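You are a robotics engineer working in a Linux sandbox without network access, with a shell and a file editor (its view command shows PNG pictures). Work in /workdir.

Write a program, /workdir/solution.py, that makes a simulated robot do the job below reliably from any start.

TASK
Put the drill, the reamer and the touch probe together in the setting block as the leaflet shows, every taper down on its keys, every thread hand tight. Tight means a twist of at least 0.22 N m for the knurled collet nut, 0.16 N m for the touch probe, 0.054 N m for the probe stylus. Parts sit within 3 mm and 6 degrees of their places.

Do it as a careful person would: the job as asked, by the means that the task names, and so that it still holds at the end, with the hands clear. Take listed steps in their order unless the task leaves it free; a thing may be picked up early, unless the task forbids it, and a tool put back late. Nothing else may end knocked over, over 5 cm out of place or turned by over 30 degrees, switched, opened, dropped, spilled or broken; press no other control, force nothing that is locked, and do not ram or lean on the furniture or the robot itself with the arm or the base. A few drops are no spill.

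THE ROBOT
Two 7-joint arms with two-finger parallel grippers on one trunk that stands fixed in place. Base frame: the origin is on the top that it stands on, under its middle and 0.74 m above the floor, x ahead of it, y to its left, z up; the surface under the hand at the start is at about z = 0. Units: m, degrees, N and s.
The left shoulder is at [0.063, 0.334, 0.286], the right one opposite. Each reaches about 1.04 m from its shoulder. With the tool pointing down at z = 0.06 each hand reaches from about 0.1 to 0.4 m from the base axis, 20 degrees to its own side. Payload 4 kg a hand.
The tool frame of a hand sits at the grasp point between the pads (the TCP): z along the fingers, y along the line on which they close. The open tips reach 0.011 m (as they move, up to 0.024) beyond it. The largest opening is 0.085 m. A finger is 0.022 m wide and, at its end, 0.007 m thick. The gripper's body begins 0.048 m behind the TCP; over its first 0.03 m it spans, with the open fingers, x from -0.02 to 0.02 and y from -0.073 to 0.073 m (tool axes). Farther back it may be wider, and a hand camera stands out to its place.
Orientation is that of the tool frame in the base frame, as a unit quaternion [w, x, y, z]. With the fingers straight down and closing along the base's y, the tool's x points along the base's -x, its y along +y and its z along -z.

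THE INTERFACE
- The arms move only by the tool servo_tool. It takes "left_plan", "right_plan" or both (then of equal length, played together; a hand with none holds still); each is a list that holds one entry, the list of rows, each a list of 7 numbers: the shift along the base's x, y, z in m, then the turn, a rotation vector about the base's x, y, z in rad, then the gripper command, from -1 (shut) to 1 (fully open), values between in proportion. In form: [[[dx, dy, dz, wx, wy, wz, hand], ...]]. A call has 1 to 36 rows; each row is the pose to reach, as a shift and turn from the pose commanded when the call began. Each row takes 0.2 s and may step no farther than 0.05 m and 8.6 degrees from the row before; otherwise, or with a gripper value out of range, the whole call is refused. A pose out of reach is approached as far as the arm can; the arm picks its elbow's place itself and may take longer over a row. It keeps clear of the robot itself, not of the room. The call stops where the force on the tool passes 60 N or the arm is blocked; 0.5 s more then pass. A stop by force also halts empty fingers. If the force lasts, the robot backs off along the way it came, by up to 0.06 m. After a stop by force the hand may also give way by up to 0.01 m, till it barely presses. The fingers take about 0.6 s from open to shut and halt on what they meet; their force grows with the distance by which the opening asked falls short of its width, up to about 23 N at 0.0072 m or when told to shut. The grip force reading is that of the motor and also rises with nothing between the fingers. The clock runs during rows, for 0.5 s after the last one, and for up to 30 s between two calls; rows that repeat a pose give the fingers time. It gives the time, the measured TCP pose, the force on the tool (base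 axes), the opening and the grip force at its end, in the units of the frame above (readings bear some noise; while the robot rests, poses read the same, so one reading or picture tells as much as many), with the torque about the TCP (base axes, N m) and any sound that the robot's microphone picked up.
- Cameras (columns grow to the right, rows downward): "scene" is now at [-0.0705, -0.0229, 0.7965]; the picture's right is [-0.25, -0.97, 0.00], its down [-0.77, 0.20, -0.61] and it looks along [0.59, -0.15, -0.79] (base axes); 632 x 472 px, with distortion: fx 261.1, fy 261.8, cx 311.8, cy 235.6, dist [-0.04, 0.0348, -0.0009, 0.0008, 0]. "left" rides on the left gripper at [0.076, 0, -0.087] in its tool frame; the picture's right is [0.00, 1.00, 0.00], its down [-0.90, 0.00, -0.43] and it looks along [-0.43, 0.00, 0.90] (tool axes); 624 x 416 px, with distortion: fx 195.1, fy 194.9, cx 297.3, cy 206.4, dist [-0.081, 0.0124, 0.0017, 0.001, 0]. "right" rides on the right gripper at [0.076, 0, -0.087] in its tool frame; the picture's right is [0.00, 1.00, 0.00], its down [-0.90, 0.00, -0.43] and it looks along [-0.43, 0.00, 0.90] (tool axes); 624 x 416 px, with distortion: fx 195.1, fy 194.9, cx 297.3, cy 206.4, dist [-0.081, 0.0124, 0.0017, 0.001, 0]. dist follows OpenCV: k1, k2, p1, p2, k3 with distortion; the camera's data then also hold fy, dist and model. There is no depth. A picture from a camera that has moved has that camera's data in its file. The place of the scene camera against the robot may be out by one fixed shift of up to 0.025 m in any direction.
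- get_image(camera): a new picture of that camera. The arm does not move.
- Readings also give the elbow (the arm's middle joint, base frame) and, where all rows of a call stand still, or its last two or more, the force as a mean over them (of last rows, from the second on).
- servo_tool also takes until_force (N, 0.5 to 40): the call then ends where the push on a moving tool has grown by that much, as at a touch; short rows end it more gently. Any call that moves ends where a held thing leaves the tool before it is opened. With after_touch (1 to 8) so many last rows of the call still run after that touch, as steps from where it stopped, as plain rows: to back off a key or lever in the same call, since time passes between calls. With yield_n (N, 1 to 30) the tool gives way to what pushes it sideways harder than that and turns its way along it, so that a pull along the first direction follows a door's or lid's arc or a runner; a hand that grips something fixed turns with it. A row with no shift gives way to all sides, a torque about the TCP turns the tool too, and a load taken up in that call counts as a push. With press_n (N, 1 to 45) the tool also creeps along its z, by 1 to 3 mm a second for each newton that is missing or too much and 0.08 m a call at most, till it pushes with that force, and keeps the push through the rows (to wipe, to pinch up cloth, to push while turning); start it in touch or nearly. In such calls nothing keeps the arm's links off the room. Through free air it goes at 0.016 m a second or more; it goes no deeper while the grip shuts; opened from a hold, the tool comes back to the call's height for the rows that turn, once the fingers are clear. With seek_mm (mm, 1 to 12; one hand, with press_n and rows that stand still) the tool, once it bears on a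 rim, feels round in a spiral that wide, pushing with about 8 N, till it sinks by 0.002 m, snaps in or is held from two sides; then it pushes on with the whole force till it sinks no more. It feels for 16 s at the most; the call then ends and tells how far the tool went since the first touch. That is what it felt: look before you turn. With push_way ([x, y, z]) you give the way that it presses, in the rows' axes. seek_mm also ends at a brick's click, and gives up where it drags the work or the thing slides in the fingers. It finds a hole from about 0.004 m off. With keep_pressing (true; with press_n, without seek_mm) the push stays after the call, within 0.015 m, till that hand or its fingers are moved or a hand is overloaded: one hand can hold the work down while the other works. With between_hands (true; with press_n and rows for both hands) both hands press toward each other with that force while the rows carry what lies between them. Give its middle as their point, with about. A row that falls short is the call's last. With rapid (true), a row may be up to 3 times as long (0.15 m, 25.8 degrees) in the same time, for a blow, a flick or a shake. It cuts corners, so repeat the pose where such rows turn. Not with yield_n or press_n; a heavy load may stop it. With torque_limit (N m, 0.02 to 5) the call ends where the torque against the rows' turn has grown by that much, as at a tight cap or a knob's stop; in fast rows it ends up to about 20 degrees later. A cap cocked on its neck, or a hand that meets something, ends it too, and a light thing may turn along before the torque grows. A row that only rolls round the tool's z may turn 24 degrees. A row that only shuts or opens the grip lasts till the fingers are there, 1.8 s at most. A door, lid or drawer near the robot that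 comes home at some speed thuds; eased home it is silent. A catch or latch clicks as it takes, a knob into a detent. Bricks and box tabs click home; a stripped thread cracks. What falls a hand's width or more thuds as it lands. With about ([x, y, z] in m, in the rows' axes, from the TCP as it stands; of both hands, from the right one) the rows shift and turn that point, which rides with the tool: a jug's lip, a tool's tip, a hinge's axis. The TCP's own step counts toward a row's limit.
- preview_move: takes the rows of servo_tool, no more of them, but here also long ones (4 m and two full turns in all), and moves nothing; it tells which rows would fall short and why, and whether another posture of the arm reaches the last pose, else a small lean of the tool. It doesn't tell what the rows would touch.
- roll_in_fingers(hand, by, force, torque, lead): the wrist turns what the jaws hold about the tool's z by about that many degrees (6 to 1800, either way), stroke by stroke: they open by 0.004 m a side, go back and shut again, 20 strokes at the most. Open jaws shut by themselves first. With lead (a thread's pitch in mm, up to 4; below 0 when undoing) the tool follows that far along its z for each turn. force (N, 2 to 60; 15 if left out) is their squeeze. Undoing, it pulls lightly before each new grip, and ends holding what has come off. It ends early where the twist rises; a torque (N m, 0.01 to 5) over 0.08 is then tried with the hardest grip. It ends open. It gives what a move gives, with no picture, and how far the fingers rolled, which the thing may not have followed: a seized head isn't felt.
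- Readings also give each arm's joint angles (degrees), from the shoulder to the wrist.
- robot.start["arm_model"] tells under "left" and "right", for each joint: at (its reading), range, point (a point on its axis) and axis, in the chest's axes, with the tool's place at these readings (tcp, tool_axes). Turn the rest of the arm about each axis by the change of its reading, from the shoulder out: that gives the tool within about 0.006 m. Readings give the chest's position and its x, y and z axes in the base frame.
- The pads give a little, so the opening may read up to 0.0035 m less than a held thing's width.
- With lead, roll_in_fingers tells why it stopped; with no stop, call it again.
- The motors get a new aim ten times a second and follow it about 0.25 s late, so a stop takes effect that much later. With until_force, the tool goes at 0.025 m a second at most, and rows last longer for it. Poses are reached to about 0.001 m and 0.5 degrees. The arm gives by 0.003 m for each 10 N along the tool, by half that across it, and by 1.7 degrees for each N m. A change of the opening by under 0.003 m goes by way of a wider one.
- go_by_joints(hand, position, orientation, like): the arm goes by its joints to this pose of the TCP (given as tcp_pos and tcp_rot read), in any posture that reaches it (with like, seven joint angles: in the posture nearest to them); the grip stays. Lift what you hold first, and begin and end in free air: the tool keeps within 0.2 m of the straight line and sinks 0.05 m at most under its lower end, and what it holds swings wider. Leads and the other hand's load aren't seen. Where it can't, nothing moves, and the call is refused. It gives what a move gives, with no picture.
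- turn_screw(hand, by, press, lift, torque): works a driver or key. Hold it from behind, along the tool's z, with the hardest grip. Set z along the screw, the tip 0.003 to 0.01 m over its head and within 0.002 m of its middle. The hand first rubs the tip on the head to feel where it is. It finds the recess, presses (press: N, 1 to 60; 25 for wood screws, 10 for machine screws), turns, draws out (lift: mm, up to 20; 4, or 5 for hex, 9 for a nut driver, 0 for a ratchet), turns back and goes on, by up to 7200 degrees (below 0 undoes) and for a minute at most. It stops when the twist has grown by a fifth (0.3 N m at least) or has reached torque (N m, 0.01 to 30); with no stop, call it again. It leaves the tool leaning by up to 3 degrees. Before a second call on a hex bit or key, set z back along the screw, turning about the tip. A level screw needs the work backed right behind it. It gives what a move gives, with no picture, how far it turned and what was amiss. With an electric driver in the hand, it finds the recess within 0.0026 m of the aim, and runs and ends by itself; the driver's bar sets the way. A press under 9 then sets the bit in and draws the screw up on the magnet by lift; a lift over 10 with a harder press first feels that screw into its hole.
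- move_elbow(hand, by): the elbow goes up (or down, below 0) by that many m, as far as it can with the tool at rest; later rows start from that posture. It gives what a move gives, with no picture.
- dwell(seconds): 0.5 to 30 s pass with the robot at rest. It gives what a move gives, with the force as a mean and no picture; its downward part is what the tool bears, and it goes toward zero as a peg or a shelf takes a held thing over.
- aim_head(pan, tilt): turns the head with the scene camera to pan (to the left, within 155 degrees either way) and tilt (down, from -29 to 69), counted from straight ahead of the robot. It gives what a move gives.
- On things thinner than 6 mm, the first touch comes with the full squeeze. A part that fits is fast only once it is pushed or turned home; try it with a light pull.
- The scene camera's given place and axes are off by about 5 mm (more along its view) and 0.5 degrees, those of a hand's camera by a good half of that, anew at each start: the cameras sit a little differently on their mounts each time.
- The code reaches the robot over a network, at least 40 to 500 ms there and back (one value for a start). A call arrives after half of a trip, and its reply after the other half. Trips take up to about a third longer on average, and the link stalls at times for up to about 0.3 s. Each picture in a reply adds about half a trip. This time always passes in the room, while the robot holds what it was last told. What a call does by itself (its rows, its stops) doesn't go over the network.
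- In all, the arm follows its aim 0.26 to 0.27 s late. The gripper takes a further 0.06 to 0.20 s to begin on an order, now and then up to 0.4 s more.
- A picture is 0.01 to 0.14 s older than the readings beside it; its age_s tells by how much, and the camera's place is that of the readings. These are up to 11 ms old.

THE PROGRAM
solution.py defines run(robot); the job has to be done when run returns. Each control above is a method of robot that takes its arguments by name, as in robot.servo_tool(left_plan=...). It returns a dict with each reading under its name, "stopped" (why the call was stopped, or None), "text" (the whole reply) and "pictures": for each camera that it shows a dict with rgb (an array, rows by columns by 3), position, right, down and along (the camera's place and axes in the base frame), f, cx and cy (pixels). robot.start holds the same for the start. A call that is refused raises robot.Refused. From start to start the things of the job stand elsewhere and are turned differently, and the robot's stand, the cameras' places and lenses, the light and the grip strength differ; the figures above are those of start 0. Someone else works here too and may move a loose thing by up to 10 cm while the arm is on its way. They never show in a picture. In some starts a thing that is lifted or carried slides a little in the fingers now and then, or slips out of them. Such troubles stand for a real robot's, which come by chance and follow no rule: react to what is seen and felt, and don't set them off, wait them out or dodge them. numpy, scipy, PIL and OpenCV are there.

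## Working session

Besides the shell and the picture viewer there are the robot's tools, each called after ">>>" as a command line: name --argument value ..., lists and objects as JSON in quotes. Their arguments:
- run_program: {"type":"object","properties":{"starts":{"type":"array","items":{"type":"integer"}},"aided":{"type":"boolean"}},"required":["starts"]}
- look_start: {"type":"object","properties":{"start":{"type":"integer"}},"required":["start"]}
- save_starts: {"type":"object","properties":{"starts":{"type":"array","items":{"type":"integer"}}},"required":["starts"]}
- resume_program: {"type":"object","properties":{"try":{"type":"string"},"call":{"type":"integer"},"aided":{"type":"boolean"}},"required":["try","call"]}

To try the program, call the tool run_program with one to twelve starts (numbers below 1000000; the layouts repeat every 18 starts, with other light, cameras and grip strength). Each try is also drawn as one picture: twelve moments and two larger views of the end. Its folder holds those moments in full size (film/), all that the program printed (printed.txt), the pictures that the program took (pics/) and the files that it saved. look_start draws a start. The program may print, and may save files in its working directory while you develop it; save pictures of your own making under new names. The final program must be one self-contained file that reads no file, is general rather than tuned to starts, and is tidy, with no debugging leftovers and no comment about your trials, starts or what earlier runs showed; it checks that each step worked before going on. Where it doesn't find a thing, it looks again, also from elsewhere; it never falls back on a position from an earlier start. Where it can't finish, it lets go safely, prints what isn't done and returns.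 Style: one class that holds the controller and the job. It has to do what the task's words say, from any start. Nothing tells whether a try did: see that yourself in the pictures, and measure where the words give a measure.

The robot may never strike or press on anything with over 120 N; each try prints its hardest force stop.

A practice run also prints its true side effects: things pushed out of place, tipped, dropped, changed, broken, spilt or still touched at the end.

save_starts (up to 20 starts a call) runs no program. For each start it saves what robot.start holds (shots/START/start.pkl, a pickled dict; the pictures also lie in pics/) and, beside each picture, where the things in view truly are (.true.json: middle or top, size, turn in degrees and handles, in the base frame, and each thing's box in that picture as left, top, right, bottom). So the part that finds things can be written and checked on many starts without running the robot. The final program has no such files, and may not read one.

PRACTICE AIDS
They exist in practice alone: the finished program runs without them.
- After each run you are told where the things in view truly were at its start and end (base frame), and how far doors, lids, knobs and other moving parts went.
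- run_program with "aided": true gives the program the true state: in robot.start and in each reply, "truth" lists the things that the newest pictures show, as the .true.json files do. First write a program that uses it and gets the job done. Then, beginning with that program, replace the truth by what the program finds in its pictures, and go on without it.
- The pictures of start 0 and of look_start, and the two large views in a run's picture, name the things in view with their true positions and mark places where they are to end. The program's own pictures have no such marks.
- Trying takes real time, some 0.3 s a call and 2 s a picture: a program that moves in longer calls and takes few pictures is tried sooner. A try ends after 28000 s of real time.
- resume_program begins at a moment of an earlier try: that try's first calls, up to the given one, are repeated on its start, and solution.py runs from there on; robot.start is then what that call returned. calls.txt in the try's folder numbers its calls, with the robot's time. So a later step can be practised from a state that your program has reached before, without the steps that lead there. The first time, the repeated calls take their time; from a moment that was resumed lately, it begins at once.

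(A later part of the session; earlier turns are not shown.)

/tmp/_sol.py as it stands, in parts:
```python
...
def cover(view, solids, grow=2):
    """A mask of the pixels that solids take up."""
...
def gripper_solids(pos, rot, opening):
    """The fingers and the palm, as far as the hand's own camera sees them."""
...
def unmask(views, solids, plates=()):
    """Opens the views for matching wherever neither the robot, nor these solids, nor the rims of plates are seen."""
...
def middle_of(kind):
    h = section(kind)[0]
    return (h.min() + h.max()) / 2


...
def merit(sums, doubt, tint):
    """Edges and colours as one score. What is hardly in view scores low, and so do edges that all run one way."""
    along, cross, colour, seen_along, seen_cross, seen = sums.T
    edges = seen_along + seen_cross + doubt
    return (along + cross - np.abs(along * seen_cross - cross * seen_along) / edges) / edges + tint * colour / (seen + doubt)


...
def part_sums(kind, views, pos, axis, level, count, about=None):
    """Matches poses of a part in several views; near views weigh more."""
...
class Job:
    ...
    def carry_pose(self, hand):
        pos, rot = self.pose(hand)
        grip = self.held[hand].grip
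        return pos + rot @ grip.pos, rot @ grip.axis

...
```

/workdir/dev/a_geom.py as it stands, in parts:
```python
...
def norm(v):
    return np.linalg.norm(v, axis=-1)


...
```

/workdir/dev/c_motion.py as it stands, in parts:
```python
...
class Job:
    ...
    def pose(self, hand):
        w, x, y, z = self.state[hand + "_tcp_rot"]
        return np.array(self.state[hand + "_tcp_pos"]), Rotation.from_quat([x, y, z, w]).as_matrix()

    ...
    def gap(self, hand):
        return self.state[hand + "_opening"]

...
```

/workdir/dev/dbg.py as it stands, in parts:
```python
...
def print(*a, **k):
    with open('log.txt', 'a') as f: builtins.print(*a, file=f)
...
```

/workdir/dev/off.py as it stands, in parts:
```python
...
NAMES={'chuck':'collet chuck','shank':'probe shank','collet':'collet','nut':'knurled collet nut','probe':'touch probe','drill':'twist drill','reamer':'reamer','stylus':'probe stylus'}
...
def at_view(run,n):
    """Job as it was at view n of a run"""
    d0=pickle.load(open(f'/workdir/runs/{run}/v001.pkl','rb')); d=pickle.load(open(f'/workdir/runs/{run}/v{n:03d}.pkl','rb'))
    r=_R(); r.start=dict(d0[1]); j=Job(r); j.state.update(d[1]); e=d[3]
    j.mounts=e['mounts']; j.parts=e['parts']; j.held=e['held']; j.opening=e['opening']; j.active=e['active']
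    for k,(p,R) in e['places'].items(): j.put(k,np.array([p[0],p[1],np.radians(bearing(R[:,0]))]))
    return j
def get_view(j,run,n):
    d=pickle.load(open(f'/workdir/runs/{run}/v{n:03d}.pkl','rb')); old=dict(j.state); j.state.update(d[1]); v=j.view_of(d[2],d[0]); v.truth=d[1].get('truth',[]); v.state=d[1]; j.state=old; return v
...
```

>>> run_program --starts '[16,17,15,14]' --aided true

```text
start 16: the program ran to its end; ended at 360 s after 135 calls; force stops 0; side effects: none; picture: runs/020_start16/film.png
truly, at the start (base frame, m): collet chuck middle [0.134, 0.041, 0.023], turned -135.0 degrees; collet middle [0.341, -0.393, 0.017], turned 3.0 degrees; collet chuck middle [0.211, -0.287, 0.023], turned -46.0 degrees; collet middle [0.273, -0.195, 0.017], turned 153.0 degrees; twist drill middle [0.613, -0.356, 0.049], turned -45.0 degrees; reamer middle [0.57, -0.398, 0.042], turned -45.0 degrees; probe shank middle [0.405, -0.095, 0.023], turned 115.0 degrees; knurled collet nut middle [0.151, -0.236, 0.014], turned 157.0 degrees; knurled collet nut middle [0.453, -0.351, 0.014], turned -40.0 degrees; touch probe middle [0.335, -0.271, 0.021], turned 47.0 degrees; probe stylus middle [0.528, -0.44, 0.043], turned -45.0 degrees; tool board middle [0.57, -0.398, 0.011], turned -45.0 degrees; leaflet middle [0.758, -0.22, 0.133], turned -49.0 degrees
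truly, at the end (base frame, m): collet chuck middle [0.134, 0.045, 0.023], turned -135.0 degrees; collet middle [0.341, -0.393, 0.017], turned 3.0 degrees; collet chuck middle [0.183, -0.33, 0.021], turned 142.0 degrees; collet middle [0.273, -0.195, 0.017], turned 153.0 degrees; twist drill middle [0.613, -0.356, 0.049], turned -45.0 degrees; reamer middle [0.57, -0.398, 0.042], turned -45.0 degrees; probe shank middle [0.405, -0.095, 0.023], turned 115.0 degrees; knurled collet nut middle [0.151, -0.236, 0.014], turned 157.0 degrees; knurled collet nut middle [0.453, -0.351, 0.014], turned -40.0 degrees; touch probe middle [0.335, -0.271, 0.021], turned 47.0 degrees; probe stylus middle [0.528, -0.44, 0.043], turned -45.0 degrees; taper carrier middle [0.147, -0.029, 0.037], turned -41.0 degrees; tool board middle [0.57, -0.398, 0.011], turned -45.0 degrees
nose 75 w31.4 err [-1.4, 0.6, -1.3] tilt 88/88 o31.4 | err [-0.7, -0.0, -1.8] tilt 88/87 o31.4
tap1 ERR the chuck has moved
tap2 lost
nose55 55 w31.3 err [-7.6, -0.7, -7.9] tilt 91/71 o31.3 | err [-7.9, -0.3, -7.3] tilt 91/71 o31.3
tap2-130 no plan
stud 90 w10.3 err [12.8, 1.6, -74.3] tilt 77/74 o0.0 | err [13.9, 0.9, -74.2] tilt 77/74 o0.0

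start 17: the program ran to its end; ended at 531 s after 228 calls; force stops 0; side effects: none; picture: runs/020_start17/film.png
truly, at the start (base frame, m): collet chuck middle [0.056, -0.156, 0.023], turned -42.0 degrees; collet middle [0.34, -0.334, 0.017], turned -146.0 degrees; collet chuck middle [0.42, -0.025, 0.023], turned 39.0 degrees; collet middle [0.409, -0.297, 0.017], turned -27.0 degrees; twist drill middle [0.518, -0.378, 0.049], turned -56.0 degrees; reamer middle [0.469, -0.412, 0.042], turned -56.0 degrees; probe shank middle [0.194, -0.289, 0.019], turned 133.0 degrees; knurled collet nut middle [0.495, -0.052, 0.014], turned -144.0 degrees; knurled collet nut middle [0.261, -0.198, 0.014], turned -42.0 degrees; touch probe middle [0.492, -0.58, 0.021], turned -90.0 degrees; probe stylus middle [0.419, -0.446, 0.043], turned -56.0 degrees; tool board middle [0.469, -0.412, 0.011], turned -56.0 degrees; leaflet middle [0.708, -0.259, 0.133], turned -52.0 degrees
truly, at the end (base frame, m): collet chuck middle [0.056, -0.156, 0.023], turned -42.0 degrees; collet middle [0.34, -0.334, 0.017], turned -146.0 degrees; collet chuck middle [0.407, -0.061, 0.059], turned 57.0 degrees; collet middle [0.409, -0.297, 0.017], turned -27.0 degrees; twist drill middle [0.518, -0.378, 0.049], turned -56.0 degrees; reamer middle [0.469, -0.412, 0.042], turned -56.0 degrees; probe shank middle [0.194, -0.289, 0.019], turned 133.0 degrees; knurled collet nut middle [0.495, -0.052, 0.014], turned -144.0 degrees; knurled collet nut middle [0.261, -0.198, 0.014], turned -42.0 degrees; touch probe middle [0.492, -0.58, 0.021], turned -90.0 degrees; probe stylus middle [0.419, -0.446, 0.043], turned -56.0 degrees; leaflet middle [0.708, -0.259, 0.133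], turned -52.0 degrees; tool board middle [0.469, -0.412, 0.011], turned -56.0 degrees
nose 75 w31.6 err [-1.6, -0.2, -0.3] tilt 88/89 o31.6 | err [-1.3, 0.2, -0.3] tilt 88/88 o31.6
tap1 90 w29.9 err [0.4, 10.4, -30.4] tilt 89/89 o0.1 | err [0.8, 9.5, -31.0] tilt 89/89 o0.1
tap2 lost
nose55 55 w32.0 err [-1.8, -0.4, 0.9] tilt 89/89 o32.0 | err [-1.1, -0.3, 0.9] tilt 89/88 o32.0
tap2-130 130 w23.8 err [-30.9, 0.1, -8.0] tilt 89/173 o22.9 | err [-30.9, -0.7, -7.7] tilt 89/173 o22.9
stud lost
stud ERR the chuck was not found

start 15: the program ran to its end; ended at 285 s after 112 calls; force stops 0; side effects: none; picture: runs/020_start15/film.png
truly, at the start (base frame, m): collet chuck middle [0.243, -0.118, 0.026], turned -43.0 degrees; collet middle [0.291, -0.277, 0.017], turned 50.0 degrees; collet chuck middle [0.155, 0.128, 0.023], turned -177.0 degrees; collet middle [0.179, -0.223, 0.017], turned 110.0 degrees; twist drill middle [0.53, -0.306, 0.049], turned -52.0 degrees; reamer middle [0.483, -0.343, 0.042], turned -52.0 degrees; probe shank middle [0.401, -0.067, 0.019], turned 90.0 degrees; knurled collet nut middle [0.278, -0.436, 0.014], turned -33.0 degrees; knurled collet nut middle [0.357, 0.018, 0.014], turned 135.0 degrees; touch probe middle [0.167, -0.118, 0.021], turned 177.0 degrees; probe stylus middle [0.436, -0.38, 0.043], turned -52.0 degrees; leaflet middle [0.725, -0.219, 0.133], turned -43.0 degrees; taper carrier middle [0.229, 0.092, 0.037], turned -52.0 degrees
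truly, at the end (base frame, m): collet chuck middle [0.243, -0.118, 0.026], turned -43.0 degrees; collet middle [0.291, -0.277, 0.017], turned 50.0 degrees; collet chuck middle [0.11, 0.23, 0.02], turned 127.0 degrees; collet middle [0.179, -0.223, 0.017], turned 110.0 degrees; twist drill middle [0.53, -0.306, 0.049], turned -52.0 degrees; reamer middle [0.483, -0.343, 0.042], turned -52.0 degrees; probe shank middle [0.401, -0.067, 0.019], turned 90.0 degrees; knurled collet nut middle [0.278, -0.436, 0.014], turned -33.0 degrees; knurled collet nut middle [0.357, 0.018, 0.014], turned 135.0 degrees; touch probe middle [0.167, -0.118, 0.021], turned 177.0 degrees; taper carrier middle [0.229, 0.091, 0.037], turned -52.0 degrees
nose 90 w31.7 err [2.3, -0.1, -6.7] tilt 91/80 o31.7 | err [1.6, -0.3, -7.0] tilt 91/79 o31.7
tap1 90 w29.9 err [-2.2, -0.3, -2.1] tilt 88/85 o29.9 | err [-2.4, -0.3, -1.5] tilt 88/85 o29.9
tap2 75 w24.6 err [-117.5, 61.5, -60.3] tilt 86/75 o0.1 | err [-119.2, 62.6, -60.3] tilt 86/75 o0.1
nose55 no plan
tap2-130 no plan
stud no plan

start 14: the program ran to its end; ended at 360 s after 143 calls; force stops 0; side effects: none; picture: runs/020_start14/film.png
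truly, at the start (base frame, m): collet chuck middle [0.122, -0.242, 0.023], turned -136.0 degrees; collet middle [0.347, 0.06, 0.017], turned 171.0 degrees; collet chuck middle [0.232, -0.204, 0.023], turned 48.0 degrees; collet middle [0.364, -0.298, 0.017], turned -32.0 degrees; twist drill middle [0.603, -0.324, 0.049], turned -46.0 degrees; reamer middle [0.56, -0.366, 0.042], turned -46.0 degrees; probe shank middle [0.216, -0.098, 0.019], turned 137.0 degrees; knurled collet nut middle [0.43, -0.512, 0.014], turned -119.0 degrees; knurled collet nut middle [0.468, -0.146, 0.014], turned -88.0 degrees; touch probe middle [0.323, -0.403, 0.021], turned -83.0 degrees; probe stylus middle [0.517, -0.408, 0.043], turned -46.0 degrees; tool board middle [0.56, -0.366, 0.011], turned -46.0 degrees
truly, at the end (base frame, m): collet chuck middle [0.191, -0.291, 0.023], turned -115.0 degrees; collet middle [0.347, 0.06, 0.017], turned 171.0 degrees; collet chuck middle [0.181, -0.158, 0.023], turned 48.0 degrees; collet middle [0.364, -0.298, 0.017], turned -32.0 degrees; twist drill middle [0.603, -0.324, 0.049], turned -46.0 degrees; probe shank middle [0.216, -0.098, 0.019], turned 137.0 degrees; knurled collet nut middle [0.43, -0.512, 0.014], turned -119.0 degrees; knurled collet nut middle [0.468, -0.146, 0.014], turned -88.0 degrees; touch probe middle [0.323, -0.403, 0.021], turned -83.0 degrees; taper carrier middle [0.176, -0.028, 0.037], turned -45.0 degrees
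nose 75 w31.9 err [2.4, 0.5, -0.3] tilt 92/89 o31.9 | err [1.9, -0.7, -0.6] tilt 92/89 o31.9
tap1 90 w30.0 err [-1.7, -0.4, -0.2] tilt 90/90 o30.0 | err [-1.3, 0.4, -0.5] tilt 90/90 o30.0
tap2 90 w24.0 err [4.3, 0.3, -15.8] tilt 90/137 o24.0 | err [4.3, -0.3, -16.8] tilt 90/141 o23.7
nose55 lost
tap2-130 130 w24.1 err [20.5, 0.7, -10.5] tilt 90/142 o22.9 | err [21.6, 0.9, -11.0] tilt 90/145 o22.9
stud lost
```

```bash
cd /workdir/dev; cat >> off.py <<'E'
def inhand(runs):
    for run in runs:
        L=open(f'/workdir/runs/{run}/log.txt').read().split('\n')
        for n in [int(L[i-1].split()[1]) for i,l in enumerate(L) if 'in hand' in l and 'view' in L[i-1]]:
            j=at_view(run,n); yield run,n,j,j.active,j.held[j.active],get_view(j,run,n)
E
cat > t20.py <<'E'
from off import *
import collections
R=collections.defaultdict(list)
for run,n,j,h,p,v in inhand(['019_start12','019_start13','019_start14','018_start9','018_start1']):
    pos,axis=j.carry_pose(h); tcp,rot=j.pose(h)
    t=min([t for t in v.truth if t['name']==NAMES[p.kind]] or [None],key=lambda t:t and norm(pos-t['centre']))
    if t is None or tcp[2]<0.1: continue
    true=(np.array(t['centre'])-pos-middle_of(p.kind)*axis)@axis
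    row=[]
    for mode in range(3):
        v.hidden=[v.hidden,cover(v,gripper_solids(tcp,rot,j.gap(h)+0.005),0),0*v.hidden][mode]
        unmask([v],[])
        s=np.arange(-0.02,0.0101,0.00025); P=pos+s[:,None]*axis
        sc=merit(part_sums(p.kind,[v],P,np.tile(axis,(len(s),1)),0,240,(pos,axis)),0.3,0.25)
        i=sc.argmax(); far=np.abs(s-s[i])>0.003
        row+=[(s[i]-true)*1000,sc[i],sc[far].max()]
    R[p.kind,p.grip.tilt>30].append(row)
for k,r in R.items():
    r=np.array(r); print(k,len(r))
    for m in range(3): print('   ',m,'err',r[:,3*m].round(1),'score',r[:,3*m+1].min().round(2),r[:,3*m+1].mean().round(2),'margin',(r[:,3*m+1]-r[:,3*m+2]).min().round(2))
E
python t20.py
```

```text
('chuck', True) 8
    0 err [ 0.1 -1.3  2.5 -0.5 -0.7 -2.6 -0.2 -2.2] score 0.21 0.29 margin 0.03
    1 err [-0.2 -1.5  2.7 -0.5 -0.4 -2.6 -0.2 -2.2] score 0.22 0.29 margin 0.01
    2 err [ 0.1 -1.3  2.7 -0.8 -0.4 -2.6 -0.2 -2.2] score 0.23 0.29 margin 0.01
('chuck', False) 5
    0 err [-2.5 -1.3  0.5  0.  -2. ] score 0.28 0.32 margin 0.06
    1 err [-2.5 -1.3  0.5  0.  -2. ] score 0.28 0.32 margin 0.07
    2 err [-2.5 -1.3  0.3  0.  -2. ] score 0.28 0.3 margin 0.06
('shank', True) 3
    0 err [-0.   0.4 -1.1] score 0.16 0.22 margin 0.02
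    1 err [-0.   0.4 -1.1] score 0.15 0.21 margin 0.04
    2 err [ 0.2  0.4 -1.4] score 0.16 0.24 margin 0.06
('shank', False) 1
    0 err [0.3] score 0.2 0.2 margin 0.06
    1 err [0.] score 0.21 0.21 margin 0.08
    2 err [0.] score 0.19 0.19 margin 0.07
('collet', False) 15
    0 err [ 0.8  0.6  2.6 -0.6  0.9  2.4  2.1 -0.6  1.3  0.5  1.5  0.6 -2.2  1.8  1.1] score 0.28 0.36 margin 0.1
    1 err [ 0.8  0.8  2.6 -0.6  0.7  2.6  2.1 -0.8  1.8 -0.3  1.2  0.6 -1.9  1.8  1.3] score 0.23 0.3 margin 0.04
    2 err [ 0.8  0.6  0.9 -0.8  0.7  2.6  2.1 -0.8  1.3 -0.3  1.2  0.4 -2.2  0.3  1.1] score 0.21 0.28 margin 0.05
('drill', False) 1
    0 err [3.5] score 0.53 0.53 margin 0.05
    1 err [-0.7] score 0.44 0.44 margin 0.01
    2 err [-0.7] score 0.41 0.41 margin 0.01
('reamer', False) 1
    0 err [-0.8] score 0.15 0.15 margin 0.02
    1 err [-0.6] score 0.16 0.16 margin 0.04
    2 err [-0.6] score 0.14 0.14 margin 0.03
('nut', False) 7
    0 err [-0.5 -0.1 -0.3  0.2  2.6 -0.8 -0.1] score 0.29 0.51 margin 0.03
    1 err [-0.7 -0.1 -0.3  0.2  2.6 -0.8 -0.1] score 0.29 0.49 margin 0.01
    2 err [-0.7 -0.1 -0.5  0.2  2.4 -0.8 -0.1] score 0.29 0.46 margin 0.01
('probe', False) 4
    0 err [0.8 0.4 0.2 1.7] score 0.24 0.29 margin 0.14
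    1 err [0.8 0.4 0.2 1.7] score 0.19 0.25 margin 0.1
    2 err [0.8 0.4 0.2 1.7] score 0.17 0.22 margin 0.08
('stylus', False) 1
    0 err [-0.1] score 0.05 0.05 margin 0.03
    1 err [-15.9] score 0.02 0.02 margin 0.0
    2 err [-15.9] score 0.02 0.02 margin 0.0
```

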